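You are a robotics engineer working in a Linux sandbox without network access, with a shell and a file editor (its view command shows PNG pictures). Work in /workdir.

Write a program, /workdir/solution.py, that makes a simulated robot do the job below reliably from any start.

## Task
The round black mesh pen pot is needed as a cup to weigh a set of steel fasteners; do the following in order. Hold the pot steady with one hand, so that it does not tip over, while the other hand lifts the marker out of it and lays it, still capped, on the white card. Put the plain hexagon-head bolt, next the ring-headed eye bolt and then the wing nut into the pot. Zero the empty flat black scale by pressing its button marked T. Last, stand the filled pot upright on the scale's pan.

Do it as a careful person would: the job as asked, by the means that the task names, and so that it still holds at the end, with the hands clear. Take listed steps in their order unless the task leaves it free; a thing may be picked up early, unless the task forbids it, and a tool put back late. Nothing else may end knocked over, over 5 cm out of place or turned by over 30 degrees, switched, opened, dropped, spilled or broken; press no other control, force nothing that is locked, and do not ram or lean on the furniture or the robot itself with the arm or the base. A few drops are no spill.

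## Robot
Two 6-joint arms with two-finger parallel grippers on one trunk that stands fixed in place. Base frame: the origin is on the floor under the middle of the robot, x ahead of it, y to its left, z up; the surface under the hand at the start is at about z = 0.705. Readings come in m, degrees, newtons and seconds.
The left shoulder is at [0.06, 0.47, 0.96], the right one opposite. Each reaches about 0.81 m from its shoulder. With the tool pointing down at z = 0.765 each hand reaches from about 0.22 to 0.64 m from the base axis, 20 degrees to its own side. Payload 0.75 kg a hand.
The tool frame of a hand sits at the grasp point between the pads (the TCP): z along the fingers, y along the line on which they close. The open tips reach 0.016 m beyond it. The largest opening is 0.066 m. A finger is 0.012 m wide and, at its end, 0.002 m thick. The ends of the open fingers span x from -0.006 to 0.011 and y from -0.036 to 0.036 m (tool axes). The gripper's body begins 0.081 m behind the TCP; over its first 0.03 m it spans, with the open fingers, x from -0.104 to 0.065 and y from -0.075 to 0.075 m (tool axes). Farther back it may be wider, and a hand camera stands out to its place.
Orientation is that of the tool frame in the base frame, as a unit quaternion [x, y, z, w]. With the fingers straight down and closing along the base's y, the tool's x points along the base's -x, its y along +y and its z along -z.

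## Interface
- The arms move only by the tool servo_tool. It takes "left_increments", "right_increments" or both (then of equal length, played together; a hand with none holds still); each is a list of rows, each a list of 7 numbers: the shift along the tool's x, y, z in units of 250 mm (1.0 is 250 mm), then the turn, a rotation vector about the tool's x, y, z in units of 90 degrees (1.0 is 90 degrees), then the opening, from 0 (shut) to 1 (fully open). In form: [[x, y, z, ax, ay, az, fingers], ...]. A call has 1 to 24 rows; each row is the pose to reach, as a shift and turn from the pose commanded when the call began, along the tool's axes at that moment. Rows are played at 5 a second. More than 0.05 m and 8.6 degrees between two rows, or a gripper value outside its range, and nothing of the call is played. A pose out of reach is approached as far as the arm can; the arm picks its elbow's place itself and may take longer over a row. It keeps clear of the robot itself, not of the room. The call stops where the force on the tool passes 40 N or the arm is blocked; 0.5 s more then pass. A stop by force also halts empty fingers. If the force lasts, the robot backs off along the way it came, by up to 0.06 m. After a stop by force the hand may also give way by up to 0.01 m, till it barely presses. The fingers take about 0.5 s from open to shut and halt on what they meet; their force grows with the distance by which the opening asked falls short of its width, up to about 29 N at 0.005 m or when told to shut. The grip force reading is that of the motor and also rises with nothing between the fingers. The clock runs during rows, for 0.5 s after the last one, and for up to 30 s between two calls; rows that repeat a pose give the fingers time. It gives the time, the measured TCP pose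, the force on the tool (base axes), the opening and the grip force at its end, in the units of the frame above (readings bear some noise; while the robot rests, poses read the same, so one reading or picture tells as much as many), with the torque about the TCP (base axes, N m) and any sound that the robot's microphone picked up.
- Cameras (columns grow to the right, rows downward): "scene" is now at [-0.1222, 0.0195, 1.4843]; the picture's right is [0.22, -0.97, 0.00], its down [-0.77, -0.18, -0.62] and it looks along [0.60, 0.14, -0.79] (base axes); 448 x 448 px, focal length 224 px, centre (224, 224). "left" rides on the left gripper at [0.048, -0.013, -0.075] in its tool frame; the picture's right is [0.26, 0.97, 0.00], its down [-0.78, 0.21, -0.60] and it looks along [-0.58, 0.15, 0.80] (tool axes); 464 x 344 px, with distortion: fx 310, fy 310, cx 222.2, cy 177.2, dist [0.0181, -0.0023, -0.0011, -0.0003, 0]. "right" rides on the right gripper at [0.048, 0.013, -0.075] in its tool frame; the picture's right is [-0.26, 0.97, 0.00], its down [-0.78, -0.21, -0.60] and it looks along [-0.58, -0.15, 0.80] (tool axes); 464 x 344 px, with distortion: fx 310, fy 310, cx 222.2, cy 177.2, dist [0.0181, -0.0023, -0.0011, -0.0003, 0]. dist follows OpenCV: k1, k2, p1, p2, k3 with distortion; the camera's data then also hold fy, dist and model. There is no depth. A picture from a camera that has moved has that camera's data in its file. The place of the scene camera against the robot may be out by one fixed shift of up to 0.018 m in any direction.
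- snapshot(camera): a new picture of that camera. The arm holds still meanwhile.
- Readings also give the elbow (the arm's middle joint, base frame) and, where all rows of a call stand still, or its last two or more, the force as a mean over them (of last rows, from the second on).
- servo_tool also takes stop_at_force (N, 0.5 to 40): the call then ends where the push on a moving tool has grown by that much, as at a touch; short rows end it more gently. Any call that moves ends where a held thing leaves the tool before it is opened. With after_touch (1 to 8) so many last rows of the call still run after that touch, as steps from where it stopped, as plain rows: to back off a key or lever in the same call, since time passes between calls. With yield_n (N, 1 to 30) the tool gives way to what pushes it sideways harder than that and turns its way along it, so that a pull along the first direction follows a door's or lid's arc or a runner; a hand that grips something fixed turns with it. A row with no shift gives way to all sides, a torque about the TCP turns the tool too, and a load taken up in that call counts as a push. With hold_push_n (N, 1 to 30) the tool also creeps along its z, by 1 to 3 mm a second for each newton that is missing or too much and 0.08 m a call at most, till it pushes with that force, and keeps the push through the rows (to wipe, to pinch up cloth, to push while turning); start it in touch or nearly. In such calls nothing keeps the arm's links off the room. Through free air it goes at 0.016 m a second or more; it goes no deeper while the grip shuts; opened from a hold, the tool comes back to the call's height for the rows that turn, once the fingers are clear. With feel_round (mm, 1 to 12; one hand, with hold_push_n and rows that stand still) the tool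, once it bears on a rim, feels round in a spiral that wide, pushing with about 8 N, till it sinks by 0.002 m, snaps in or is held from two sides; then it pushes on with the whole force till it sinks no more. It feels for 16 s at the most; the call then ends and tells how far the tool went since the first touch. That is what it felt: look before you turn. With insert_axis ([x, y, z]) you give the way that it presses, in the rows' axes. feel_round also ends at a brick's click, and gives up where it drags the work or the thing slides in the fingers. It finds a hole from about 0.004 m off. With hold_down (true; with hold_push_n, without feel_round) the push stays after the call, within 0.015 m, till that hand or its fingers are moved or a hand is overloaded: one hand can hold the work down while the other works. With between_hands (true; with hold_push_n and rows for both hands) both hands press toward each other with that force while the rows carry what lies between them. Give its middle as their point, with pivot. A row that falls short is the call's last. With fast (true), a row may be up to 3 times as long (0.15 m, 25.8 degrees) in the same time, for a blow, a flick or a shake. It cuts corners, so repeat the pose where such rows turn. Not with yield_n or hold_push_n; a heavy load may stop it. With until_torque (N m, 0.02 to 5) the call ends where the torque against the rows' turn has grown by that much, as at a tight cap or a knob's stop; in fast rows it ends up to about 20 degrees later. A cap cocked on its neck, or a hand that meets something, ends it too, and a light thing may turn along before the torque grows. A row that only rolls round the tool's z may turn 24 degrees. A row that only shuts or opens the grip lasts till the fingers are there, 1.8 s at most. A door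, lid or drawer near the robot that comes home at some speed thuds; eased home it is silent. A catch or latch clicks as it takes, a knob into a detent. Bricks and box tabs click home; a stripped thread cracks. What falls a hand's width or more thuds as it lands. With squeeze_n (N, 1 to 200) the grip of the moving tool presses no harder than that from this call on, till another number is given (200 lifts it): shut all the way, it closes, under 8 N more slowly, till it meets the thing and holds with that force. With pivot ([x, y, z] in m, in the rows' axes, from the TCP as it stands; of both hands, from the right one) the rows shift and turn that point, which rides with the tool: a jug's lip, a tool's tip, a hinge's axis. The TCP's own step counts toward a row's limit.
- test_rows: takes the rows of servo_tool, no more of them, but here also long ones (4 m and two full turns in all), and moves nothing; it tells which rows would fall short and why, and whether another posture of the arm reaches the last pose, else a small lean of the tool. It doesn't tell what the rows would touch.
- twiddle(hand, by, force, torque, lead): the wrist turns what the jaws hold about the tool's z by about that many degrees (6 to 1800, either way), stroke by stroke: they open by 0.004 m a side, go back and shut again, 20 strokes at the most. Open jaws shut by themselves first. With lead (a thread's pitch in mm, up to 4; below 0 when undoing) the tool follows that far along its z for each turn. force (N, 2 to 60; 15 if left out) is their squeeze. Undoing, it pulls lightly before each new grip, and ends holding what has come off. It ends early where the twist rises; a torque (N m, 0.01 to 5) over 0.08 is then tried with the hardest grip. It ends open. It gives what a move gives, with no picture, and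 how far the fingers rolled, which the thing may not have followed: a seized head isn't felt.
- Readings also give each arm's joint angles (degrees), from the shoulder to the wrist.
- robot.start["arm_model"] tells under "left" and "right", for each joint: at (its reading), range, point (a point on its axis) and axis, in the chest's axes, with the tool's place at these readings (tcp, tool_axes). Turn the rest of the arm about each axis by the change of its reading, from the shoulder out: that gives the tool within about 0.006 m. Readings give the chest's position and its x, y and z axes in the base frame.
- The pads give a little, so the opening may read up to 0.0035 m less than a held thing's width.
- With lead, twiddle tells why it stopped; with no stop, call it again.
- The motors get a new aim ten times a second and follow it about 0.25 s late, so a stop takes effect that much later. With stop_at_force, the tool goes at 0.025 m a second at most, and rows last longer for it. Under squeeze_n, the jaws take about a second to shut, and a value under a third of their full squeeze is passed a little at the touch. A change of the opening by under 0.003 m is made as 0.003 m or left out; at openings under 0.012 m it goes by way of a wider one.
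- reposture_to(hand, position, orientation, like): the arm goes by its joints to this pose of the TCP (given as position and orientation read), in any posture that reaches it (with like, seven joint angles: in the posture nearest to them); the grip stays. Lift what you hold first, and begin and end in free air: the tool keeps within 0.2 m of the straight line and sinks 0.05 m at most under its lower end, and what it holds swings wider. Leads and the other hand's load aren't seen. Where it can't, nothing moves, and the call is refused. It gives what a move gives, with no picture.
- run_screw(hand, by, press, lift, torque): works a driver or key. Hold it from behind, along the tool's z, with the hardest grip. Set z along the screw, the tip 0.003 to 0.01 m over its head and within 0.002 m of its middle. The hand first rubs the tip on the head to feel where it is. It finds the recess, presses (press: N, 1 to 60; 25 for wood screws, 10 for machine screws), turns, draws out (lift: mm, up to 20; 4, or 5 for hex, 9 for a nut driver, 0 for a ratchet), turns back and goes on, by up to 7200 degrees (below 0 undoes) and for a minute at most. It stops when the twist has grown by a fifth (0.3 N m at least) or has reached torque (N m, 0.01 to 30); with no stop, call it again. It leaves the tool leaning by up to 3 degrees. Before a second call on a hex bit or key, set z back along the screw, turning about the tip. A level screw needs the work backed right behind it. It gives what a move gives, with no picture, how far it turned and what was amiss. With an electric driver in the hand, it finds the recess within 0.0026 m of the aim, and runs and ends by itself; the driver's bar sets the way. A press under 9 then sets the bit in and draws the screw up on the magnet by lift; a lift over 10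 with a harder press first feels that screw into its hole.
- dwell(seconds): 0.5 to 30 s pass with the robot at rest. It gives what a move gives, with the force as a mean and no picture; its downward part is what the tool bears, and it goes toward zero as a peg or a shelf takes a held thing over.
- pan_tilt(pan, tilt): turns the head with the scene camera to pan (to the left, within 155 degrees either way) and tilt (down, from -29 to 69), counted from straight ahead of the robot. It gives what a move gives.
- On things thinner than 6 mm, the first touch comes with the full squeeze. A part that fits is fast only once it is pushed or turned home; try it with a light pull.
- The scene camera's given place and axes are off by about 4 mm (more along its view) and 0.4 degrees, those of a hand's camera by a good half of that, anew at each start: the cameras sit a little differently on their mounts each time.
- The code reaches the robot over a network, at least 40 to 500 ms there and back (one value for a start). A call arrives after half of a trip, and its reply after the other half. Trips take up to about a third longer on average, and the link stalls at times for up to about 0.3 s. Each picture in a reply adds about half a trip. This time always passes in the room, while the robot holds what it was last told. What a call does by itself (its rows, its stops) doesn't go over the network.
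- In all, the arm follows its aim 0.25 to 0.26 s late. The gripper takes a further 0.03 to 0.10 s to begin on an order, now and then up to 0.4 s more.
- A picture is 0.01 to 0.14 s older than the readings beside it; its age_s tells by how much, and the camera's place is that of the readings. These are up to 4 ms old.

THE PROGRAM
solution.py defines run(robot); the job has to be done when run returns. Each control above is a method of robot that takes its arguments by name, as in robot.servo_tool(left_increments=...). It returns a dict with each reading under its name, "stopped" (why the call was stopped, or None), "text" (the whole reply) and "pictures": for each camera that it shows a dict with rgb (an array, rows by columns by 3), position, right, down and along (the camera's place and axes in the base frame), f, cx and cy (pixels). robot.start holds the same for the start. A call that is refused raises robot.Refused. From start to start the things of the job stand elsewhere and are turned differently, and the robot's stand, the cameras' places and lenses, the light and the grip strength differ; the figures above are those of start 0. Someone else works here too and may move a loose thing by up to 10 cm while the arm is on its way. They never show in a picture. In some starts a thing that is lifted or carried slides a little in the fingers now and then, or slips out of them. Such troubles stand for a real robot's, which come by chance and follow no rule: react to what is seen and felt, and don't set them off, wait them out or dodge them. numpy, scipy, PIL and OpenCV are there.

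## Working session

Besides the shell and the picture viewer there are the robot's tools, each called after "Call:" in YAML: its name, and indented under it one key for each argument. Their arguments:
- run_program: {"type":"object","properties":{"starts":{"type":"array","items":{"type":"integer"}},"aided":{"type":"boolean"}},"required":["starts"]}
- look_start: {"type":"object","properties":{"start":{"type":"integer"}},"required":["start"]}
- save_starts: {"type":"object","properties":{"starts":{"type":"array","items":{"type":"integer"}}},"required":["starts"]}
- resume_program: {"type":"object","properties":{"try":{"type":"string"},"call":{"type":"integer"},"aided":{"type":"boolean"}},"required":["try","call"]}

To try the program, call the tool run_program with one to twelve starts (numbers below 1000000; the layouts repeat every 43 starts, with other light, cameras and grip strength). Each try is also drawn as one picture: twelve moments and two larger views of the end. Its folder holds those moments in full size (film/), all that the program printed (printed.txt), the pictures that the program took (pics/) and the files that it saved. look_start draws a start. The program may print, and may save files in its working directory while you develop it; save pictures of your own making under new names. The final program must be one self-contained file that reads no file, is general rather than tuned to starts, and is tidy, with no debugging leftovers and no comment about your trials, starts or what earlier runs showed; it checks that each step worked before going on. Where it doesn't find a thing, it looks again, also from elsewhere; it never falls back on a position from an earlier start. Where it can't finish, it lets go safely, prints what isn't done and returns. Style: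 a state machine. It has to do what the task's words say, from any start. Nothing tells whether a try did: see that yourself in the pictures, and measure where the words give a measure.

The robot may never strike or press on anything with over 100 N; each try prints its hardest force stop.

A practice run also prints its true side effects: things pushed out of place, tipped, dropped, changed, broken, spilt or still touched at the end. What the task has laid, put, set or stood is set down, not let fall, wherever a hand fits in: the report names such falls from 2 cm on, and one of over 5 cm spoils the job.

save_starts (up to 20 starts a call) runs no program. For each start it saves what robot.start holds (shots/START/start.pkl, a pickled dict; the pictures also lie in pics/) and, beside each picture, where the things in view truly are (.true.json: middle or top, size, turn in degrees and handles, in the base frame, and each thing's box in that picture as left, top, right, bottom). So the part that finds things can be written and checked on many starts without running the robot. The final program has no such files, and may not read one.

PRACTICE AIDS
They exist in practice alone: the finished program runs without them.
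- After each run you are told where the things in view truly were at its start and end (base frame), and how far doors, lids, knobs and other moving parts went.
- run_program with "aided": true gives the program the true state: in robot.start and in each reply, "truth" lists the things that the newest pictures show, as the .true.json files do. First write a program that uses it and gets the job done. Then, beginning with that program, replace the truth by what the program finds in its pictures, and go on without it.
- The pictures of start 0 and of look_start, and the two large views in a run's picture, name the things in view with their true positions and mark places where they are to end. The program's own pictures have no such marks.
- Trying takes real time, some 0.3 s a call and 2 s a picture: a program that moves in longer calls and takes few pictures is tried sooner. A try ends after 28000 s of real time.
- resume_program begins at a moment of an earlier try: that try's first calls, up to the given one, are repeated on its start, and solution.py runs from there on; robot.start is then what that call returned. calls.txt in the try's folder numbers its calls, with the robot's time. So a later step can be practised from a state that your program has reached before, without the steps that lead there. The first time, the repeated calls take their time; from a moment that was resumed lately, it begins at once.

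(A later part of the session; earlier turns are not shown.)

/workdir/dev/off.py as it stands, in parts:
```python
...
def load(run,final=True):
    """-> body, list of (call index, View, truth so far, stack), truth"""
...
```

Call:
run_program:
  starts: [404,405,406,407,408,409,410,411,412,413,414,442]

```text
start 404: the program ran to its end; ended at 621 s after 244 calls; force stops 0; side effects: none; picture: runs/039_start404/film.png
truly, at the start (base frame, m): pen pot middle [0.495, 0.071, 0.754], turned -45.0 degrees; marker middle [0.487, 0.063, 0.768], turned -135.0 degrees; test card middle [0.337, -0.063, 0.706], turned -34.0 degrees; bolt middle [0.419, -0.188, 0.714], turned -31.0 degrees; eye bolt middle [0.563, -0.161, 0.709], turned -27.0 degrees; wing nut middle [0.598, 0.337, 0.715], turned -97.0 degrees; parts scale pan top [0.324, 0.225, 0.723], turned -45.0 degrees; marker cap middle [0.473, 0.049, 0.816], turned -135.0 degrees; parts scale middle [0.311, 0.212, 0.714], turned -45.0 degrees; scanner power key middle [0.714, -0.08, 0.775], slid to -0.0 (shut 0.0, open 0.002)
truly, at the end (base frame, m): pen pot middle [0.322, 0.225, 0.772], turned -39.0 degrees; marker middle [0.334, -0.062, 0.716], turned -122.0 degrees; test card middle [0.341, -0.057, 0.706], turned -34.0 degrees; bolt middle [0.32, 0.228, 0.736], turned 160.0 degrees; eye bolt middle [0.326, 0.221, 0.759], turned 35.0 degrees; wing nut middle [0.329, 0.246, 0.733], turned -19.0 degrees; parts scale tare button middle [0.289, 0.113, 0.724], slid to -0.0 (shut 0.0, open 0.002); parts scale pan top [0.324, 0.225, 0.723], turned -45.0 degrees; laptop space key middle [0.355, 0.561, 0.738], slid to -0.0 (shut 0.0, open 0.002); laptop middle [0.385, 0.553,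 0.725], turned -42.0 degrees; laptop lid middle [0.533, 0.671, 0.872], turned to 110.2 degrees (shut 0.0, open 110.0); parts scale middle [0.311, 0.212, 0.714], turned -45.0 degrees
truly, parts that move: scanner power key slides from 0 (shut) to 2 (open) mm: -0 at the start, -0 to -0 on the way, -0 at the end; laptop space key slides from 0 (shut) to 2 (open) mm: -0 at the start, -0 to -0 on the way, -0 at the end; laptop lid turns from 0 (shut) to 110 (open) degrees: 110.2 at the start, 110.2 to 110.2 on the way, 110.2 at the end; parts scale tare button slides from 0 (shut) to 2 (open) mm: -0 at the start, -0 to 2 on the way, -0 at the end; scanner scan key slides from 0 (shut) to 2 (open) mm: -0 at the start, -0 to -0 on the way, -0 at the end; battery latch turns from 0 (shut) to 90 (open) degrees: 0 at the start, 0 to 0 on the way, 0 at the end; laptop enter key slides from 0 (shut) to 2 (open) mm: -0 at the start, -0 to -0 on the way, -0 at the end; laptop escape key slides from 0 (shut) to 2 (open) mm: -0 at the start, -0 to -0 on the way, -0 at the end
INSERT_FASTENER: the pot is not seen in its place
The job is done.

start 405: the program ran to its end; ended at 522 s after 231 calls; force stops 0; side effects: none; picture: runs/039_start405/film.png
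truly, at the start (base frame, m): pen pot middle [0.45, -0.05, 0.754], turned -90.0 degrees; marker middle [0.439, -0.05, 0.768], turned -180.0 degrees; test card middle [0.288, 0.0, 0.706], turned -9.0 degrees; bolt middle [0.289, -0.21, 0.714], turned -162.0 degrees; eye bolt middle [0.551, -0.153, 0.709], turned -139.0 degrees; parts scale tare button middle [0.334, 0.125, 0.724], slid to -0.0 (shut 0.0, open 0.002); parts scale pan top [0.438, 0.18, 0.723], turned -90.0 degrees; marker cap middle [0.419, -0.05, 0.816], turned -180.0 degrees; parts scale middle [0.42, 0.18, 0.714], turned -90.0 degrees; scanner power key middle [0.498, -0.311, 0.775], slid to -0.0 (shut 0.0, open 0.002); scanner scan key middle [0.538, -0.311, 0.775], slid to -0.0 (shut 0.0, open 0.002); red scanner panel middle [0.62, -0.351, 0.755], turned -90.0 degrees; battery latch middle [0.705, -0.306, 0.811], turned to 0.0 degrees (shut 0.0, open 90.0); battery pack middle [0.725, -0.306, 0.789], turned -90.0 degrees
truly, at the end (base frame, m): pen pot middle [0.439, 0.174, 0.772], turned -104.0 degrees; marker middle [0.286, -0.002, 0.716], turned -70.0 degrees; test card middle [0.287, 0.0, 0.706], turned -9.0 degrees; parts scale tare button middle [0.334, 0.125, 0.724], slid to -0.0 (shut 0.0, open 0.002); parts scale pan top [0.438, 0.18, 0.723], turned -90.0 degrees; lens shutter middle [0.607, -0.476, 0.742], slid to 0.0 (shut 0.0, open 0.034); parts scale middle [0.42, 0.18, 0.714], turned -90.0 degrees
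truly, parts that move: parts scale tare button slides from 0 (shut) to 2 (open) mm: -0 at the start, -0 to 2 on the way, -0 at the end; scanner power key slides from 0 (shut) to 2 (open) mm: -0 at the start, -0 to -0 on the way, -0 at the end; scanner scan key slides from 0 (shut) to 2 (open) mm: -0 at the start, -0 to -0 on the way, -0 at the end; battery latch turns from 0 (shut) to 90 (open) degrees: 0 at the start, 0 to 0 on the way, 0 at the end; laptop space key slides from 0 (shut) to 2 (open) mm: -0 at the start, -0 to -0 on the way, -0 at the end; laptop lid turns from 0 (shut) to 110 (open) degrees: 110.2 at the start, 110.2 to 110.2 on the way, 110.2 at the end; laptop enter key slides from 0 (shut) to 2 (open) mm: -0 at the start, -0 to -0 on the way, -0 at the end; laptop power key slides from 0 (shut) to 2 (open) mm: -0 at the start, -0 to -0 on the way, -0 at the end
INSERT_FASTENER: the pot is not seen in its place
The job is done.

start 406: the program ran to its end; ended at 488 s after 217 calls; force stops 0; side effects: none; picture: runs/039_start406/film.png
truly, at the start (base frame, m): pen pot middle [0.495, 0.071, 0.754], turned -45.0 degrees; marker middle [0.487, 0.063, 0.768], turned -135.0 degrees; test card middle [0.339, -0.083, 0.706], turned -17.0 degrees; bolt middle [0.479, -0.171, 0.714], turned 175.0 degrees; eye bolt middle [0.54, -0.107, 0.709], turned -101.0 degrees; wing nut middle [0.521, 0.286, 0.715], turned -93.0 degrees; parts scale pan top [0.324, 0.225, 0.723], turned -45.0 degrees; marker cap middle [0.473, 0.049, 0.816], turned -135.0 degrees; parts scale middle [0.311, 0.212, 0.714], turned -45.0 degrees; scanner power key middle [0.713, -0.08, 0.775], slid to -0.0 (shut 0.0, open 0.002)
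truly, at the end (base frame, m): pen pot middle [0.321, 0.225, 0.772], turned -44.0 degrees; marker middle [0.329, -0.08, 0.716], turned -107.0 degrees; test card middle [0.341, -0.078, 0.706], turned -20.0 degrees; bolt middle [0.332, 0.239, 0.756], turned 64.0 degrees; eye bolt middle [0.319, 0.225, 0.753], turned 78.0 degrees; wing nut middle [0.337, 0.213, 0.741], turned -54.0 degrees; parts scale tare button middle [0.289, 0.112, 0.724], slid to -0.0 (shut 0.0, open 0.002); parts scale pan top [0.324, 0.225, 0.723], turned -45.0 degrees; laptop space key middle [0.355, 0.561, 0.738], slid to -0.0 (shut 0.0, open 0.002); laptop middle [0.386, 0.553, 0.725], turned -42.0 degrees; laptop enter key middle [0.483, 0.496, 0.738], slid to -0.0 (shut 0.0, open 0.002); laptop lid middle [0.533, 0.671, 0.872], turned to 110.2 degrees (shut 0.0, open 110.0); parts scale middle [0.311, 0.212, 0.714], turned -45.0 degrees
truly, parts that move: scanner power key slides from 0 (shut) to 2 (open) mm: -0 at the start, -0 to -0 on the way, -0 at the end; laptop space key slides from 0 (shut) to 2 (open) mm: -0 at the start, -0 to -0 on the way, -0 at the end; laptop enter key slides from 0 (shut) to 2 (open) mm: -0 at the start, -0 to -0 on the way, -0 at the end; laptop lid turns from 0 (shut) to 110 (open) degrees: 110.2 at the start, 110.2 to 110.2 on the way, 110.2 at the end; parts scale tare button slides from 0 (shut) to 2 (open) mm: -0 at the start, -0 to 2 on the way, -0 at the end; scanner scan key slides from 0 (shut) to 2 (open) mm: -0 at the start, -0 to -0 on the way, -0 at the end; battery latch turns from 0 (shut) to 90 (open) degrees: 0 at the start, 0 to 0 on the way, 0 at the end; laptop escape key slides from 0 (shut) to 2 (open) mm: -0 at the start, -0 to -0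 on the way, -0 at the end
The job is done.

start 407: the program ran to its end; ended at 570 s after 240 calls; force stops 0; side effects: none; picture: runs/039_start407/film.png
truly, at the start (base frame, m): pen pot middle [0.495, 0.071, 0.754], turned -45.0 degrees; test card middle [0.296, -0.064, 0.706], turned 74.0 degrees; bolt middle [0.485, -0.051, 0.714], turned -13.0 degrees; eye bolt middle [0.59, -0.144, 0.709], turned -92.0 degrees; wing nut middle [0.537, 0.21, 0.715], turned 168.0 degrees; parts scale pan top [0.324, 0.225, 0.723], turned -45.0 degrees; marker cap middle [0.473, 0.049, 0.816], turned -135.0 degrees; parts scale middle [0.311, 0.212, 0.714], turned -45.0 degrees; laptop enter key middle [0.483, 0.496, 0.738], slid to -0.0 (shut 0.0, open 0.002); laptop middle [0.386, 0.553, 0.725], turned -42.0 degrees
truly, at the end (base frame, m): pen pot middle [0.321, 0.224, 0.772], turned -46.0 degrees; marker middle [0.294, -0.05, 0.716], turned -180.0 degrees; test card middle [0.297, -0.061, 0.706], turned 74.0 degrees; bolt middle [0.33, 0.227, 0.736], turned 118.0 degrees; eye bolt middle [0.328, 0.228, 0.762], turned 64.0 degrees; wing nut middle [0.305, 0.206, 0.737], turned 119.0 degrees; parts scale tare button middle [0.289, 0.112, 0.724], slid to -0.0 (shut 0.0, open 0.002); parts scale pan top [0.324, 0.225, 0.723], turned -45.0 degrees; laptop space key middle [0.355, 0.561, 0.738], slid to -0.0 (shut 0.0, open 0.002); laptop middle [0.386, 0.553, 0.725], turned -42.0 degrees; laptop lid middle [0.533, 0.671, 0.872], turned to 110.2 degrees (shut 0.0, open 110.0); parts scale middle [0.311, 0.212, 0.714], turned -45.0 degrees
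truly, parts that move: laptop enter key slides from 0 (shut) to 2 (open) mm: -0 at the start, -0 to -0 on the way, -0 at the end; laptop space key slides from 0 (shut) to 2 (open) mm: -0 at the start, -0 to -0 on the way, -0 at the end; laptop lid turns from 0 (shut) to 110 (open) degrees: 110.2 at the start, 110.2 to 110.2 on the way, 110.2 at the end; parts scale tare button slides from 0 (shut) to 2 (open) mm: -0 at the start, -0 to 2 on the way, -0 at the end; scanner power key slides from 0 (shut) to 2 (open) mm: -0 at the start, -0 to -0 on the way, -0 at the end; scanner scan key slides from 0 (shut) to 2 (open) mm: -0 at the start, -0 to -0 on the way, -0 at the end; battery latch turns from 0 (shut) to 90 (open) degrees: 0 at the start, 0 to 0 on the way, 0 at the end; laptop escape key slides from 0 (shut) to 2 (open) mm: -0 at the start, -0 to -0 on the way, -0 at the end
PICK_FASTENER: the wing nut is not seen in its place
The job is done.

start 408: the program ran to its end; ended at 628 s after 269 calls; force stops 1, the hardest at 40 N; side effects: none; picture: runs/039_start408/film.png
truly, at the start (base frame, m): pen pot middle [0.5, 0.1, 0.754], turned -90.0 degrees; marker middle [0.489, 0.1, 0.768], turned -180.0 degrees; test card middle [0.266, 0.172, 0.706], turned 2.0 degrees; bolt middle [0.268, 0.074, 0.714], turned -66.0 degrees; eye bolt middle [0.418, -0.125, 0.709], turned -117.0 degrees; parts scale tare button middle [0.384, 0.275, 0.724], slid to -0.0 (shut 0.0, open 0.002); parts scale pan top [0.488, 0.33, 0.723], turned -90.0 degrees; marker cap middle [0.469, 0.1, 0.816], turned -180.0 degrees; scanner power key middle [0.548, -0.161, 0.775], slid to -0.0 (shut 0.0, open 0.002); scanner scan key middle [0.588, -0.161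, 0.775], slid to -0.0 (shut 0.0, open 0.002); parts scale middle [0.47, 0.33, 0.714], turned -90.0 degrees; red scanner panel middle [0.67, -0.201, 0.755], turned -90.0 degrees
truly, at the end (base frame, m): pen pot middle [0.487, 0.329, 0.772], turned -91.0 degrees; marker middle [0.27, 0.185, 0.716], turned 44.0 degrees; test card middle [0.266, 0.172, 0.706], turned 2.0 degrees; bolt middle [0.5, 0.322, 0.735], turned -104.0 degrees; eye bolt middle [0.486, 0.329, 0.753], turned 59.0 degrees; wing nut middle [0.511, 0.317, 0.737], turned -111.0 degrees; parts scale tare button middle [0.384, 0.275, 0.724], slid to -0.0 (shut 0.0, open 0.002); parts scale pan top [0.488, 0.33, 0.723], turned -90.0 degrees; parts scale middle [0.47, 0.33, 0.714], turned -90.0 degrees; marker cap middle [0.305, 0.147, 0.716], turned 44.0 degrees
truly, parts that move: parts scale tare button slides from 0 (shut) to 2 (open) mm: -0 at the start, -0 to 2 on the way, -0 at the end; scanner power key slides from 0 (shut) to 2 (open) mm: -0 at the start, -0 to -0 on the way, -0 at the end; scanner scan key slides from 0 (shut) to 2 (open) mm: -0 at the start, -0 to -0 on the way, -0 at the end; battery latch turns from 0 (shut) to 90 (open) degrees: 0 at the start, 0 to 0 on the way, 0 at the end; laptop space key slides from 0 (shut) to 2 (open) mm: -0 at the start, -0 to -0 on the way, -0 at the end; laptop lid turns from 0 (shut) to 110 (open) degrees: 110.2 at the start, 110.2 to 110.2 on the way, 110.2 at the end; laptop power key slides from 0 (shut) to 2 (open) mm: -0 at the start, -0 to -0 on the way, -0 at the end; laptop enter key slides from 0 (shut) to 2 (open) mm: -0 at the start, -0 to -0 on the way, -0 at the end
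PICK_FASTENER: the left arm has stopped: stopped in row 8 (left hand): the held thing left the tool; the commanded pose is now the measured one
The job is done.

start 409: the program ran to its end; ended at 488 s after 228 calls; force stops 0; side effects: none; picture: runs/039_start409/film.png
truly, at the start (base frame, m): pen pot middle [0.45, 0.05, 0.754], turned -90.0 degrees; marker middle [0.439, 0.05, 0.768], turned -180.0 degrees; test card middle [0.3, 0.06, 0.706], turned -39.0 degrees; bolt middle [0.405, -0.053, 0.714], turned -98.0 degrees; eye bolt middle [0.338, -0.211, 0.709], turned 124.0 degrees; parts scale pan top [0.438, 0.28, 0.723], turned -90.0 degrees; parts scale middle [0.42, 0.28, 0.714], turned -90.0 degrees; scanner power key middle [0.498, -0.211, 0.775], slid to -0.0 (shut 0.0, open 0.002); scanner scan key middle [0.538, -0.211, 0.775], slid to -0.0 (shut 0.0, open 0.002)
truly, at the end (base frame, m): pen pot middle [0.436, 0.28, 0.772], turned -93.0 degrees; marker middle [0.303, 0.07, 0.716], turned 17.0 degrees; test card middle [0.301, 0.061, 0.706], turned -39.0 degrees; parts scale tare button middle [0.334, 0.225, 0.724], slid to -0.0 (shut 0.0, open 0.002); parts scale middle [0.42, 0.28, 0.714], turned -90.0 degrees; scanner power key middle [0.498, -0.211, 0.775], slid to -0.0 (shut 0.0, open 0.002); scanner scan key middle [0.538, -0.211, 0.775], slid to -0.0 (shut 0.0, open 0.002); lens shutter middle [0.607, -0.376, 0.742], slid to 0.0 (shut 0.0, open 0.034)
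truly, parts that move: scanner power key slides from 0 (shut) to 2 (open) mm: -0 at the start, -0 to -0 on the way, -0 at the end; scanner scan key slides from 0 (shut) to 2 (open) mm: -0 at the start, -0 to -0 on the way, -0 at the end; parts scale tare button slides from 0 (shut) to 2 (open) mm: -0 at the start, -0 to 2 on the way, -0 at the end; battery latch turns from 0 (shut) to 90 (open) degrees: 0 at the start, 0 to 0 on the way, 0 at the end; laptop enter key slides from 0 (shut) to 2 (open) mm: -0 at the start, -0 to -0 on the way, -0 at the end; laptop space key slides from 0 (shut) to 2 (open) mm: -0 at the start, -0 to -0 on the way, -0 at the end; laptop lid turns from 0 (shut) to 110 (open) degrees: 110.2 at the start, 110.2 to 110.2 on the way, 110.2 at the end; laptop power key slides from 0 (shut) to 2 (open) mm: -0 at the start, -0 to -0 on the way, -0 at the end
The job is done.

start 410: the program ran to its end; ended at 508 s after 213 calls; force stops 0; side effects: none; picture: runs/039_start410/film.png
truly, at the start (base frame, m): pen pot middle [0.45, -0.05, 0.754], turned -90.0 degrees; marker middle [0.439, -0.05, 0.768], turned -180.0 degrees; test card middle [0.287, 0.013, 0.706], turned -156.0 degrees; bolt middle [0.299, -0.082, 0.714], turned -16.0 degrees; eye bolt middle [0.307, -0.282, 0.709], turned -32.0 degrees; parts scale tare button middle [0.334, 0.125, 0.724], slid to -0.0 (shut 0.0, open 0.002); parts scale pan top [0.438, 0.18, 0.723], turned -90.0 degrees; marker cap middle [0.419, -0.05, 0.816], turned -180.0 degrees; scanner power key middle [0.498, -0.311, 0.775], slid to -0.0 (shut 0.0, open 0.002); scanner scan key middle [0.538, -0.311, 0.775], slid to -0.0 (shut 0.0, open 0.002); battery latch middle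 [0.705, -0.306, 0.811], turned to 0.0 degrees (shut 0.0, open 90.0); red scanner panel middle [0.62, -0.351, 0.755], turned -90.0 degrees; parts scale middle [0.42, 0.18, 0.714], turned -90.0 degrees; battery pack middle [0.725, -0.306, 0.789], turned -90.0 degrees
truly, at the end (base frame, m): pen pot middle [0.441, 0.178, 0.772], turned -90.0 degrees; marker middle [0.284, 0.008, 0.716], turned -65.0 degrees; test card middle [0.289, 0.011, 0.706], turned -156.0 degrees; eye bolt middle [0.442, 0.173, 0.754], turned 11.0 degrees; parts scale tare button middle [0.334, 0.125, 0.724], slid to -0.0 (shut 0.0, open 0.002); lens shutter middle [0.607, -0.476, 0.742], slid to 0.0 (shut 0.0, open 0.034); parts scale middle [0.42, 0.18, 0.714], turned -90.0 degrees
truly, parts that move: parts scale tare button slides from 0 (shut) to 2 (open) mm: -0 at the start, -0 to 2 on the way, -0 at the end; scanner power key slides from 0 (shut) to 2 (open) mm: -0 at the start, -0 to -0 on the way, -0 at the end; scanner scan key slides from 0 (shut) to 2 (open) mm: -0 at the start, -0 to -0 on the way, -0 at the end; battery latch turns from 0 (shut) to 90 (open) degrees: 0 at the start, 0 to 0 on the way, 0 at the end; laptop space key slides from 0 (shut) to 2 (open) mm: -0 at the start, -0 to -0 on the way, -0 at the end; laptop lid turns from 0 (shut) to 110 (open) degrees: 110.2 at the start, 110.2 to 110.2 on the way, 110.2 at the end; laptop enter key slides from 0 (shut) to 2 (open) mm: -0 at the start, -0 to -0 on the way, -0 at the end; laptop power key slides from 0 (shut) to 2 (open) mm: -0 at the start, -0 to -0 on the way, -0 at the end
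The job is done.

start 411: the program ran to its end; ended at 591 s after 252 calls; force stops 0; side effects: none; picture: runs/039_start411/film.png
truly, at the start (base frame, m): pen pot middle [0.5, -0.1, 0.754], turned -90.0 degrees; marker middle [0.489, -0.1, 0.768], turned -180.0 degrees; test card middle [0.26, 0.009, 0.706], turned -114.0 degrees; bolt middle [0.29, -0.181, 0.714], turned 112.0 degrees; eye bolt middle [0.39, -0.368, 0.709], turned -154.0 degrees; wing nut middle [0.655, -0.178, 0.715], turned 109.0 degrees; parts scale tare button middle [0.384, 0.075, 0.724], slid to -0.0 (shut 0.0, open 0.002); parts scale pan top [0.488, 0.13, 0.723], turned -90.0 degrees; marker cap middle [0.469, -0.1, 0.816], turned -180.0 degrees; parts scale middle [0.47, 0.13, 0.714], turned -90.0 degrees; scanner power key middle [0.548, -0.361, 0.775], slid to -0.0 (shut 0.0, open 0.002)
truly, at the end (base frame, m): pen pot middle [0.481, 0.129, 0.772], turned -81.0 degrees; marker middle [0.26, 0.006, 0.716], turned -24.0 degrees; test card middle [0.263, 0.007, 0.706], turned -113.0 degrees; parts scale tare button middle [0.384, 0.075, 0.724], slid to -0.0 (shut 0.0, open 0.002); parts scale pan top [0.488, 0.13, 0.723], turned -90.0 degrees
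truly, parts that move: parts scale tare button slides from 0 (shut) to 2 (open) mm: -0 at the start, -0 to 2 on the way, -0 at the end; scanner power key slides from 0 (shut) to 2 (open) mm: -0 at the start, -0 to -0 on the way, -0 at the end; scanner scan key slides from 0 (shut) to 2 (open) mm: -0 at the start, -0 to -0 on the way, -0 at the end; laptop space key slides from 0 (shut) to 2 (open) mm: -0 at the start, -0 to -0 on the way, -0 at the end; laptop lid turns from 0 (shut) to 110 (open) degrees: 110.2 at the start, 110.2 to 110.2 on the way, 110.2 at the end; battery latch turns from 0 (shut) to 90 (open) degrees: 0 at the start, 0 to 0 on the way, 0 at the end; laptop power key slides from 0 (shut) to 2 (open) mm: -0 at the start, -0 to -0 on the way, -0 at the end; laptop enter key slides from 0 (shut) to 2 (open) mm: -0 at the start, -0 to -0 on the way, -0 at the end
The job is done.

start 412: the program ran to its end; ended at 686 s after 304 calls; force stops 0; side effects: none; picture: runs/039_start412/film.png
truly, at the start (base frame, m): pen pot middle [0.45, 0.05, 0.754], turned -90.0 degrees; marker middle [0.439, 0.05, 0.768], turned -180.0 degrees; test card middle [0.223, 0.089, 0.706], turned -66.0 degrees; bolt middle [0.287, -0.049, 0.714], turned -125.0 degrees; eye bolt middle [0.401, -0.064, 0.709], turned 128.0 degrees; wing nut middle [0.688, 0.188, 0.715], turned -41.0 degrees; parts scale tare button middle [0.334, 0.225, 0.724], slid to -0.0 (shut 0.0, open 0.002); parts scale pan top [0.438, 0.28, 0.723], turned -90.0 degrees; marker cap middle [0.419, 0.05, 0.816], turned -180.0 degrees; scanner power key middle [0.498, -0.211, 0.775], slid to -0.0 (shut 0.0, open 0.002); scanner scan key middle [0.538, -0.211, 0.775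], slid to -0.0 (shut 0.0, open 0.002); parts scale middle [0.42, 0.28, 0.714], turned -90.0 degrees; battery latch middle [0.705, -0.206, 0.811], turned to 0.0 degrees (shut 0.0, open 90.0); red scanner panel middle [0.62, -0.251, 0.755], turned -90.0 degrees
truly, at the end (base frame, m): pen pot middle [0.433, 0.28, 0.772], turned -92.0 degrees; marker middle [0.222, 0.099, 0.716], turned 24.0 degrees; test card middle [0.226, 0.093, 0.706], turned -66.0 degrees; parts scale pan top [0.438, 0.28, 0.723], turned -90.0 degrees; parts scale middle [0.42, 0.28, 0.714], turned -90.0 degrees; scanner power key middle [0.498, -0.211, 0.775], slid to -0.0 (shut 0.0, open 0.002); lens shutter middle [0.607, -0.376, 0.742], slid to 0.0 (shut 0.0, open 0.034)
truly, parts that move: parts scale tare button slides from 0 (shut) to 2 (open) mm: -0 at the start, -0 to 2 on the way, -0 at the end; scanner power key slides from 0 (shut) to 2 (open) mm: -0 at the start, -0 to -0 on the way, -0 at the end; scanner scan key slides from 0 (shut) to 2 (open) mm: -0 at the start, -0 to -0 on the way, -0 at the end; battery latch turns from 0 (shut) to 90 (open) degrees: 0 at the start, 0 to 0 on the way, 0 at the end; laptop enter key slides from 0 (shut) to 2 (open) mm: -0 at the start, -0 to -0 on the way, -0 at the end; laptop space key slides from 0 (shut) to 2 (open) mm: -0 at the start, -0 to -0 on the way, -0 at the end; laptop power key slides from 0 (shut) to 2 (open) mm: -0 at the start, -0 to -0 on the way, -0 at the end; laptop lid turns from 0 (shut) to 110 (open) degrees: 110.2 at the start, 110.2 to 110.2 on the way, 110.2 at the end
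SURVEY: too little was seen to calibrate the arms
The job is done.

start 413: the program ran to its end; ended at 512 s after 240 calls; force stops 0; side effects: none; picture: runs/039_start413/film.png
truly, at the start (base frame, m): pen pot middle [0.495, 0.071, 0.754], turned -45.0 degrees; marker middle [0.487, 0.063, 0.768], turned -135.0 degrees; test card middle [0.309, -0.074, 0.706], turned -102.0 degrees; bolt middle [0.412, -0.135, 0.714], turned -155.0 degrees; eye bolt middle [0.548, -0.125, 0.709], turned 76.0 degrees; wing nut middle [0.513, 0.23, 0.715], turned 112.0 degrees; parts scale tare button middle [0.289, 0.112, 0.724], slid to -0.0 (shut 0.0, open 0.002); parts scale pan top [0.324, 0.225, 0.723], turned -45.0 degrees; marker cap middle [0.473, 0.049, 0.816], turned -135.0 degrees; parts scale middle [0.311, 0.212, 0.714], turned -45.0 degrees
truly, at the end (base frame, m): pen pot middle [0.323, 0.226, 0.772], turned -41.0 degrees; marker middle [0.315, -0.054, 0.716], turned -8.0 degrees; test card middle [0.31, -0.074, 0.706], turned -102.0 degrees; bolt middle [0.321, 0.227, 0.736], turned 99.0 degrees; eye bolt middle [0.327, 0.229, 0.756], turned -64.0 degrees; wing nut middle [0.34, 0.238, 0.732], turned 135.0 degrees; parts scale tare button middle [0.289, 0.112, 0.724], slid to -0.0 (shut 0.0, open 0.002); parts scale pan top [0.324, 0.225, 0.723], turned -45.0 degrees; laptop space key middle [0.355, 0.561, 0.738], slid to -0.0 (shut 0.0, open 0.002); laptop middle [0.386, 0.553, 0.725], turned -42.0 degrees; laptop lid middle [0.533, 0.671, 0.872], turned to 110.2 degrees (shut 0.0, open 110.0); parts scale middle [0.311, 0.212, 0.714], turned -45.0 degrees
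truly, parts that move: parts scale tare button slides from 0 (shut) to 2 (open) mm: -0 at the start, -0 to 2 on the way, -0 at the end; laptop space key slides from 0 (shut) to 2 (open) mm: -0 at the start, -0 to -0 on the way, -0 at the end; laptop lid turns from 0 (shut) to 110 (open) degrees: 110.2 at the start, 110.2 to 110.2 on the way, 110.2 at the end; scanner power key slides from 0 (shut) to 2 (open) mm: -0 at the start, -0 to -0 on the way, -0 at the end; scanner scan key slides from 0 (shut) to 2 (open) mm: -0 at the start, -0 to -0 on the way, -0 at the end; battery latch turns from 0 (shut) to 90 (open) degrees: 0 at the start, 0 to 0 on the way, 0 at the end; laptop power key slides from 0 (shut) to 2 (open) mm: -0 at the start, -0 to -0 on the way, -0 at the end; laptop enter key slides from 0 (shut) to 2 (open) mm: -0 at the start, -0 to -0 on the way, -0 at the end
PICK_FASTENER: the eye bolt is not seen in its place
The job is done.

start 414: the program ran to its end; ended at 694 s after 294 calls; force stops 0; side effects: none; picture: runs/039_start414/film.png
truly, at the start (base frame, m): pen pot middle [0.5, 0.1, 0.754], turned -90.0 degrees; marker middle [0.489, 0.1, 0.768], turned -180.0 degrees; test card middle [0.375, 0.12, 0.706], turned -63.0 degrees; eye bolt middle [0.544, -0.013, 0.709], turned 40.0 degrees; wing nut middle [0.595, 0.089, 0.715], turned 139.0 degrees; parts scale pan top [0.488, 0.33, 0.723], turned -90.0 degrees; scanner power key middle [0.548, -0.161, 0.775], slid to -0.0 (shut 0.0, open 0.002); scanner scan key middle [0.588, -0.161, 0.775], slid to -0.0 (shut 0.0, open 0.002); parts scale middle [0.47, 0.33, 0.714], turned -90.0 degrees; red scanner panel middle [0.67, -0.201, 0.755], turned -90.0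 degrees
truly, at the end (base frame, m): pen pot middle [0.489, 0.331, 0.772], turned -102.0 degrees; marker middle [0.373, 0.125, 0.716], turned -164.0 degrees; test card middle [0.375, 0.121, 0.706], turned -63.0 degrees; parts scale middle [0.47, 0.33, 0.714], turned -90.0 degrees
truly, parts that move: scanner power key slides from 0 (shut) to 2 (open) mm: -0 at the start, -0 to -0 on the way, -0 at the end; scanner scan key slides from 0 (shut) to 2 (open) mm: -0 at the start, -0 to -0 on the way, -0 at the end; parts scale tare button slides from 0 (shut) to 2 (open) mm: -0 at the start, -0 to 2 on the way, -0 at the end; laptop space key slides from 0 (shut) to 2 (open) mm: -0 at the start, -0 to -0 on the way, -0 at the end; laptop lid turns from 0 (shut) to 110 (open) degrees: 110.2 at the start, 110.2 to 110.2 on the way, 110.2 at the end; battery latch turns from 0 (shut) to 90 (open) degrees: 0 at the start, 0 to 0 on the way, 0 at the end
PICK_FASTENER: the left arm has stopped: stopped in row 4 (left hand): the held thing left the tool; the commanded pose is now the measured one
The job is done.

start 442: the program ran to its end; ended at 566 s after 258 calls; force stops 0; side effects: none; picture: runs/039_start442/film.png
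truly, at the start (base frame, m): pen pot middle [0.45, -0.15, 0.754], turned -90.0 degrees; marker middle [0.439, -0.15, 0.768], turned -180.0 degrees; test card middle [0.245, 0.005, 0.706], turned 76.0 degrees; eye bolt middle [0.437, -0.262, 0.709], turned 30.0 degrees; wing nut middle [0.604, -0.107, 0.715], turned -21.0 degrees; parts scale tare button middle [0.334, 0.025, 0.724], slid to -0.0 (shut 0.0, open 0.002); parts scale pan top [0.438, 0.08, 0.723], turned -90.0 degrees; scanner power key middle [0.498, -0.411, 0.775], slid to -0.0 (shut 0.0, open 0.002); marker cap middle [0.419, -0.15, 0.816], turned -180.0 degrees; scanner scan key middle [0.538, -0.411, 0.775], slid to -0.0 (shut 0.0, open 0.002); parts scale middle [0.42, 0.08, 0.714], turned -90.0 degrees; battery latch middle [0.705, -0.406, 0.811], turned to 0.0 degrees (shut 0.0, open 90.0); red scanner panel middle [0.62, -0.451, 0.755], turned -90.0 degrees; battery pack middle [0.725, -0.406, 0.789], turned -90.0 degrees
truly, at the end (base frame, m): pen pot middle [0.435, 0.075, 0.772], turned -92.0 degrees; marker middle [0.248, -0.007, 0.716], turned -14.0 degrees; test card middle [0.246, 0.004, 0.706], turned 75.0 degrees; bolt middle [0.439, 0.069, 0.736], turned -125.0 degrees; parts scale tare button middle [0.334, 0.025, 0.724], slid to -0.0 (shut 0.0, open 0.002); parts scale pan top [0.438, 0.08, 0.723], turned -90.0 degrees; scanner power key middle [0.498, -0.411, 0.775], slid to -0.0 (shut 0.0, open 0.002); scanner scan key middle [0.538, -0.411, 0.775], slid to -0.0 (shut 0.0, open 0.002); red scanner panel middle [0.62, -0.451, 0.755], turned -90.0 degrees
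truly, parts that move: parts scale tare button slides from 0 (shut) to 2 (open) mm: -0 at the start, -0 to 2 on the way, -0 at the end; scanner power key slides from 0 (shut) to 2 (open) mm: -0 at the start, -0 to -0 on the way, -0 at the end; scanner scan key slides from 0 (shut) to 2 (open) mm: -0 at the start, -0 to -0 on the way, -0 at the end; battery latch turns from 0 (shut) to 90 (open) degrees: 0 at the start, 0 to 0 on the way, 0 at the end; laptop space key slides from 0 (shut) to 2 (open) mm: -0 at the start, -0 to -0 on the way, -0 at the end; laptop lid turns from 0 (shut) to 110 (open) degrees: 110.2 at the start, 110.2 to 110.2 on the way, 110.2 at the end; laptop enter key slides from 0 (shut) to 2 (open) mm: -0 at the start, -0 to -0 on the way, -0 at the end; laptop power key slides from 0 (shut) to 2 (open) mm: -0 at the start, -0 to -0 on the way, -0 at the end
PICK_FASTENER: the wing nut is not seen in its place
The job is done.
```

```bash
cd /workdir/dev; cat > endpics2.py <<'E'
"""the last look at the scale and at the card of each run of a batch, small"""
import sys,glob,cv2,numpy as np
ims=[]
for d in sorted(glob.glob('/workdir/runs/%s_*'%sys.argv[1])):
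    for p in [p for p in sorted(glob.glob(d+'/pics/*.png')) if 'scene' not in p][-2:]:
        im=cv2.imread(p)[:300,60:420];im=((im/255.)**.8*255).astype(np.uint8).copy();cv2.putText(im,d.split('start')[-1],(4,18),0,.7,(0,255,255),2,cv2.LINE_AA);ims.append(cv2.resize(im,None,fx=.8,fy=.8,interpolation=cv2.INTER_AREA))
while len(ims)%6:ims.append(ims[0]*0)
cv2.imwrite('s.png',np.vstack([np.hstack(ims[i:i+6]) for i in range(0,len(ims),6)]))
E
python3 endpics2.py 039; head -5 ../runs/039_start408/calls.txt; grep -n -i -E "stop|force" ../runs/039_start408/calls.txt | cut -c1-250 | head
```

```text
1 1.8 s servo_tool
2 5.5 s servo_tool
3 6.9 s pan_tilt
4 7.1 s snapshot
5 13.3 s servo_tool
```

View /workdir/dev/s.png

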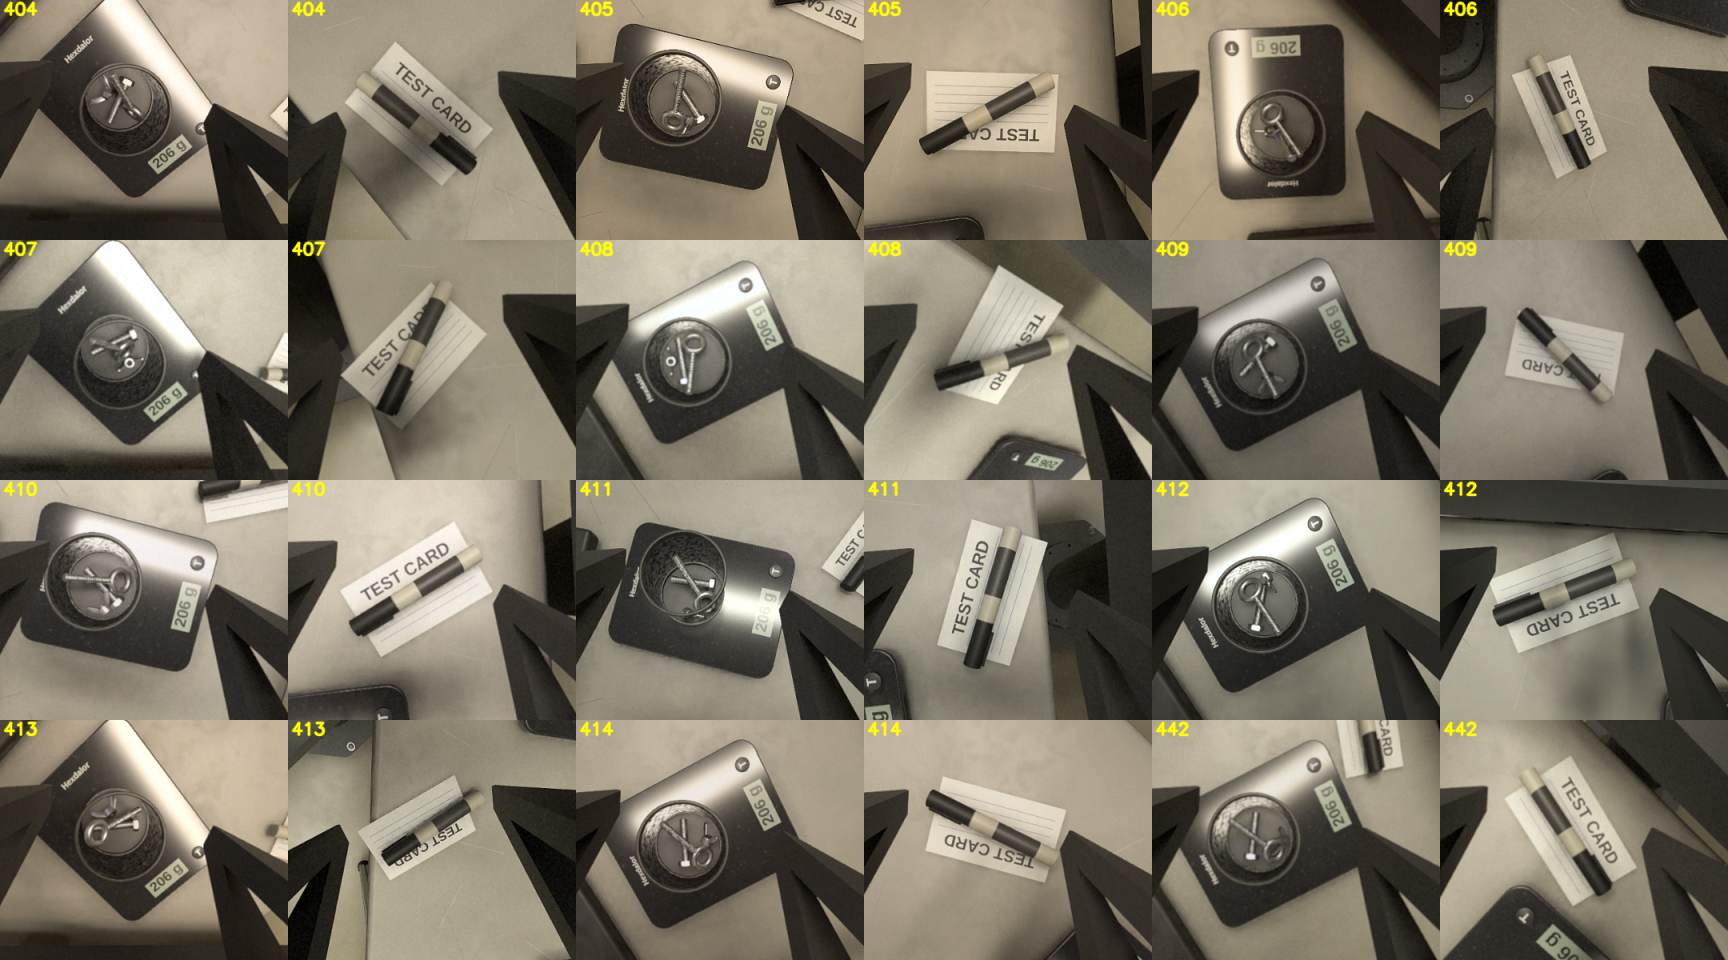

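```bash
cd /workdir/dev; python3 - <<'E'
from off import *
import os
for d in sorted(glob.glob('/workdir/runs/0[23]*/log.pkl')):
    run=d.split('/')[3]
    if run<'024':continue
    L=pickle.load(open(d,'rb'))
    for i,(n,k,r,x) in enumerate(L):
        if r.get('stopped') and 'force' in r['stopped']:
            s='left' if 'left_increments' in k else 'right'
            print(run,'L',int(run.split('start')[1])%43,i,s,np.array(r[s+'_position']),np.round(r[s+'_joint angles']),x['stack'][:5],x['step'])
E
ls -d ../runs/*start{21,64,107,236,322,408} 2>/dev/null; awk 'NR>1{printf "%s:%s%.1f ",$1,substr($4,1,2),$2-p} {p=$2}' ../runs/039_start408/calls.txt | fold -w 220
```

```text
025_start319 L 18 154 right [ 0.674 -0.185  0.736] [ 27.  64.   0.  56. -15.  25. -21.] ['play', 'slide', 'lower', 'pick', 'pick_fastener'] ['eye bolt']
025_start319 L 18 186 right [ 0.685 -0.188  0.736] [ 24.  64.   0.  57.   6.  18. -57.] ['play', 'slide', 'lower', 'pick', 'pick_fastener'] ['eye bolt']
025_start319 L 18 196 right [ 0.685 -0.188  0.736] [ 24.  64.   0.  57.   7.  18. -58.] ['play', 'slide', 'lower', 'pick', 'pick_fastener'] ['eye bolt']
025_start319 L 18 236 right [ 0.684 -0.188  0.736] [ 24.  64.   0.  57.   6.  18. -57.] ['play', 'slide', 'lower', 'pick', 'pick_fastener'] ['eye bolt']
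026_start12 L 12 267 right [ 0.626 -0.192  0.76 ] [16. 61.  0. 57. 48. 50. 59.] ['play', 'slide', '_lay', '_far'] ['bolt']
026_start12 L 12 298 right [ 0.239 -0.264  0.72 ] [ 40.  39.   0. 114.  15.  59.  14.] ['play', 'set_fingers', 'grip', 'pick', '_far'] ['bolt']
026_start23 L 23 360 right [ 0.637 -0.133  0.761] [  22.   61.    0.   62.   66.   32. -140.] ['play', 'slide', 'approach', '_lay', '_far'] ['bolt']
026_start23 L 23 400 right [ 0.636 -0.134  0.762] [  22.   61.    0.   62.   66.   33. -140.] ['play', 'slide', 'approach', '_lay', '_far'] ['bolt']
026_start6 L 6 208 right [ 0.666 -0.186  0.775] [  16.   61.    0.   58.   60.   38. -138.] ['play', 'slide', '_lay', '_far'] ['bolt']
026_start9 L 9 281 right [ 0.675 -0.171  0.747] [ 30.  62.   0.  61. -50.  17.  84.] ['play', 'slide', 'lower', 'pick', '_far'] ['bolt']
026_start9 L 9 308 right [ 0.676 -0.172  0.744] [26. 63.  0. 56. -3. 21. 40.] ['play', 'lower', 'pick', '_far'] ['bolt']
026_start9 L 9 317 right [ 0.668 -0.169  0.743] [  26.   62.    0.   59.    2.   20. -146.] ['play', 'slide', 'lower', 'pick', '_far'] ['bolt']
026_start9 L 9 329 right [ 0.674 -0.172  0.738] [ 31.  65.   0.  56. -42.  25. 101.] ['play', 'lower', 'pick', '_far'] ['bolt']
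027_start16 L 16 101 right [ 0.616 -0.122  0.747] [  24.   62.    0.   59.   51.   37. -134.] ['play', 'slide', '_lay', '_far'] ['eye bolt']
027_start16 L 16 138 right [ 0.615 -0.121  0.749] [  25.   60.    0.   66.   61.   29. -143.] ['play', 'slide', '_lay', '_far'] ['eye bolt']
027_start16 L 16 355 right [ 0.656 -0.139  0.736] [ 32.  65.   0.  54. -26.  26.  65.] ['play', 'slide', 'lower', 'pick', '_far'] ['bolt']
027_start16 L 16 365 right [ 0.654 -0.135  0.738] [  32.   65.    0.   53.  -22.   27. -131.] ['play', 'slide', 'lower', 'pick', '_far'] ['bolt']
027_start9 L 9 165 right [ 0.621 -0.15   0.741] [  20.   65.    0.   54.   52.   46. -136.] ['play', 'slide', '_lay', '_far'] ['eye bolt']
029_start10 L 10 50 left [0.663 0.166 0.726] [ 26.  66.   0.  50.   8.  32. 112.] ['play', 'slide', 'lower', 'pick', '_wing'] ['wing nut']
030_start339 L 38 120 left [ 0.35  -0.152  0.728] [ 64.  68.   0.  47.   6.  30. -30.] ['play', 'slide', 'lower', 'pick', 'pick_fastener'] ['bolt']
../runs/013_start21
../runs/023_start236
../runs/025_start322
../runs/039_start408
2:se3.7 3:pa1.4 4:sn0.2 5:se6.2 6:sn0.1 7:se6.5 8:sn0.2 9:se7.1 10:se2.8 11:sn0.2 12:se5.7 13:sn0.2 14:se6.6 15:se5.4 16:se2.5 17:sn0.2 18:se6.7 19:se5.2 20:sn0.2 21:se6.6 22:se1.5 23:sn0.1 24:se6.3 25:se3.7 26:sn0.2 27:
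se6.8 28:se3.4 29:sn0.2 30:se4.4 31:sn0.1 32:se5.0 33:sn0.1 34:se6.5 35:se5.4 36:se1.7 37:sn0.2 38:se3.8 39:sn0.2 40:se5.2 41:sn0.2 42:se18.4 43:se4.3 44:se1.7 45:se1.3 46:sn0.1 47:se1.6 48:se1.5 49:se1.3 50:se1.3 51:se2
.4 52:se1.1 53:se2.7 54:se1.5 55:se5.7 56:se1.9 57:sn0.2 58:se5.9 59:se5.3 60:sn0.2 61:se6.0 62:se5.5 63:se1.5 64:se1.4 65:sn0.2 66:se2.6 67:se1.3 68:se1.7 69:se3.2 70:se1.5 71:se3.7 72:se5.8 73:se1.7 74:sn0.2 75:se2.0 7
6:se1.2 77:se1.3 78:se1.3 79:se1.3 80:se1.3 81:se1.2 82:se1.3 83:se1.3 84:se2.8 85:se1.7 86:se1.7 87:se2.3 88:se2.0 89:se5.7 90:se1.1 91:sn0.2 92:se6.3 93:se1.7 94:se2.5 95:se1.3 96:se4.5 97:sn0.1 98:se5.4 99:sn0.2 100:s
e4.1 101:se1.9 102:sn0.2 103:se1.8 104:se1.4 105:se1.5 106:se1.3 107:se1.1 108:se1.6 109:se2.9 110:se1.4 111:se1.7 112:se1.7 113:se3.0 114:sn0.1 115:se4.9 116:sn0.2 117:se6.5 118:se4.7 119:se1.9 120:sn0.1 121:se1.8 122:s
e1.3 123:se1.3 124:se1.3 125:se1.0 126:se1.7 127:se2.5 128:se5.6 129:se0.9 130:se1.4 131:se1.3 132:sn0.2 133:se1.4 134:se1.4 135:se1.3 136:se1.3 137:se3.0 138:sn0.2 139:se1.8 140:se2.5 141:se1.4 142:se5.9 143:se4.3 144:s
n0.2 145:se5.4 146:se3.9 147:sn0.1 148:se6.9 149:se1.8 150:se1.3 151:se1.5 152:sn0.1 153:se2.1 154:se1.3 155:se1.2 156:se1.3 157:se1.1 158:se1.6 159:se2.5 160:se5.6 161:se1.5 162:se1.6 163:se1.3 164:sn0.2 165:sn0.2 166:s
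e1.5 167:se1.3 168:se1.3 169:se1.4 170:se3.5 171:sn0.2 172:se1.8 173:se2.8 174:se1.7 175:se2.1 176:se5.7 177:se4.3 178:sn0.1 179:se2.8 180:sn0.1 181:se9.7 182:se1.1 183:se1.9 184:se1.3 185:sn0.1 186:se2.6 187:se1.7 188:s
e1.3 189:se2.7 190:se1.4 191:se2.3 192:se6.3 193:se1.4 194:se1.3 195:se1.5 196:sn0.1 197:se1.4 198:se1.3 199:se2.9 200:sn0.1 201:se1.8 202:se2.7 203:se2.5 204:sn0.2 205:sn0.5 206:se3.1 207:sn0.2 208:se4.7 209:se3.9 210:s
n0.2 211:se3.7 212:sn0.2 213:se6.2 214:se3.7 215:sn0.1 216:se3.5 217:sn0.2 218:se4.6 219:se4.2 220:sn0.2 221:se7.0 222:se5.1 223:sn0.1 224:se7.0 225:se1.5 226:se4.3 227:sn0.1 228:se4.1 229:sn0.2 230:se4.1 231:se1.9 232:s
n0.2 233:se1.9 234:se1.5 235:se1.5 236:se1.2 237:se1.3 238:se1.1 239:se2.5 240:se5.6 241:sn0.1 242:se5.0 243:se1.6 244:se1.3 245:sn0.2 246:se1.6 247:se1.8 248:se1.1 249:se2.9 250:se1.4 251:se2.9 252:se1.5 253:se4.8 254:s
e1.5 255:sn0.2 256:se1.6 257:se1.2 258:se1.3 259:se1.3 260:se1.2 261:se1.3 262:se1.7 263:se2.9 264:se2.0 265:se3.1 266:sn0.2 267:se4.2 268:sn0.1 269:se4.4 
```

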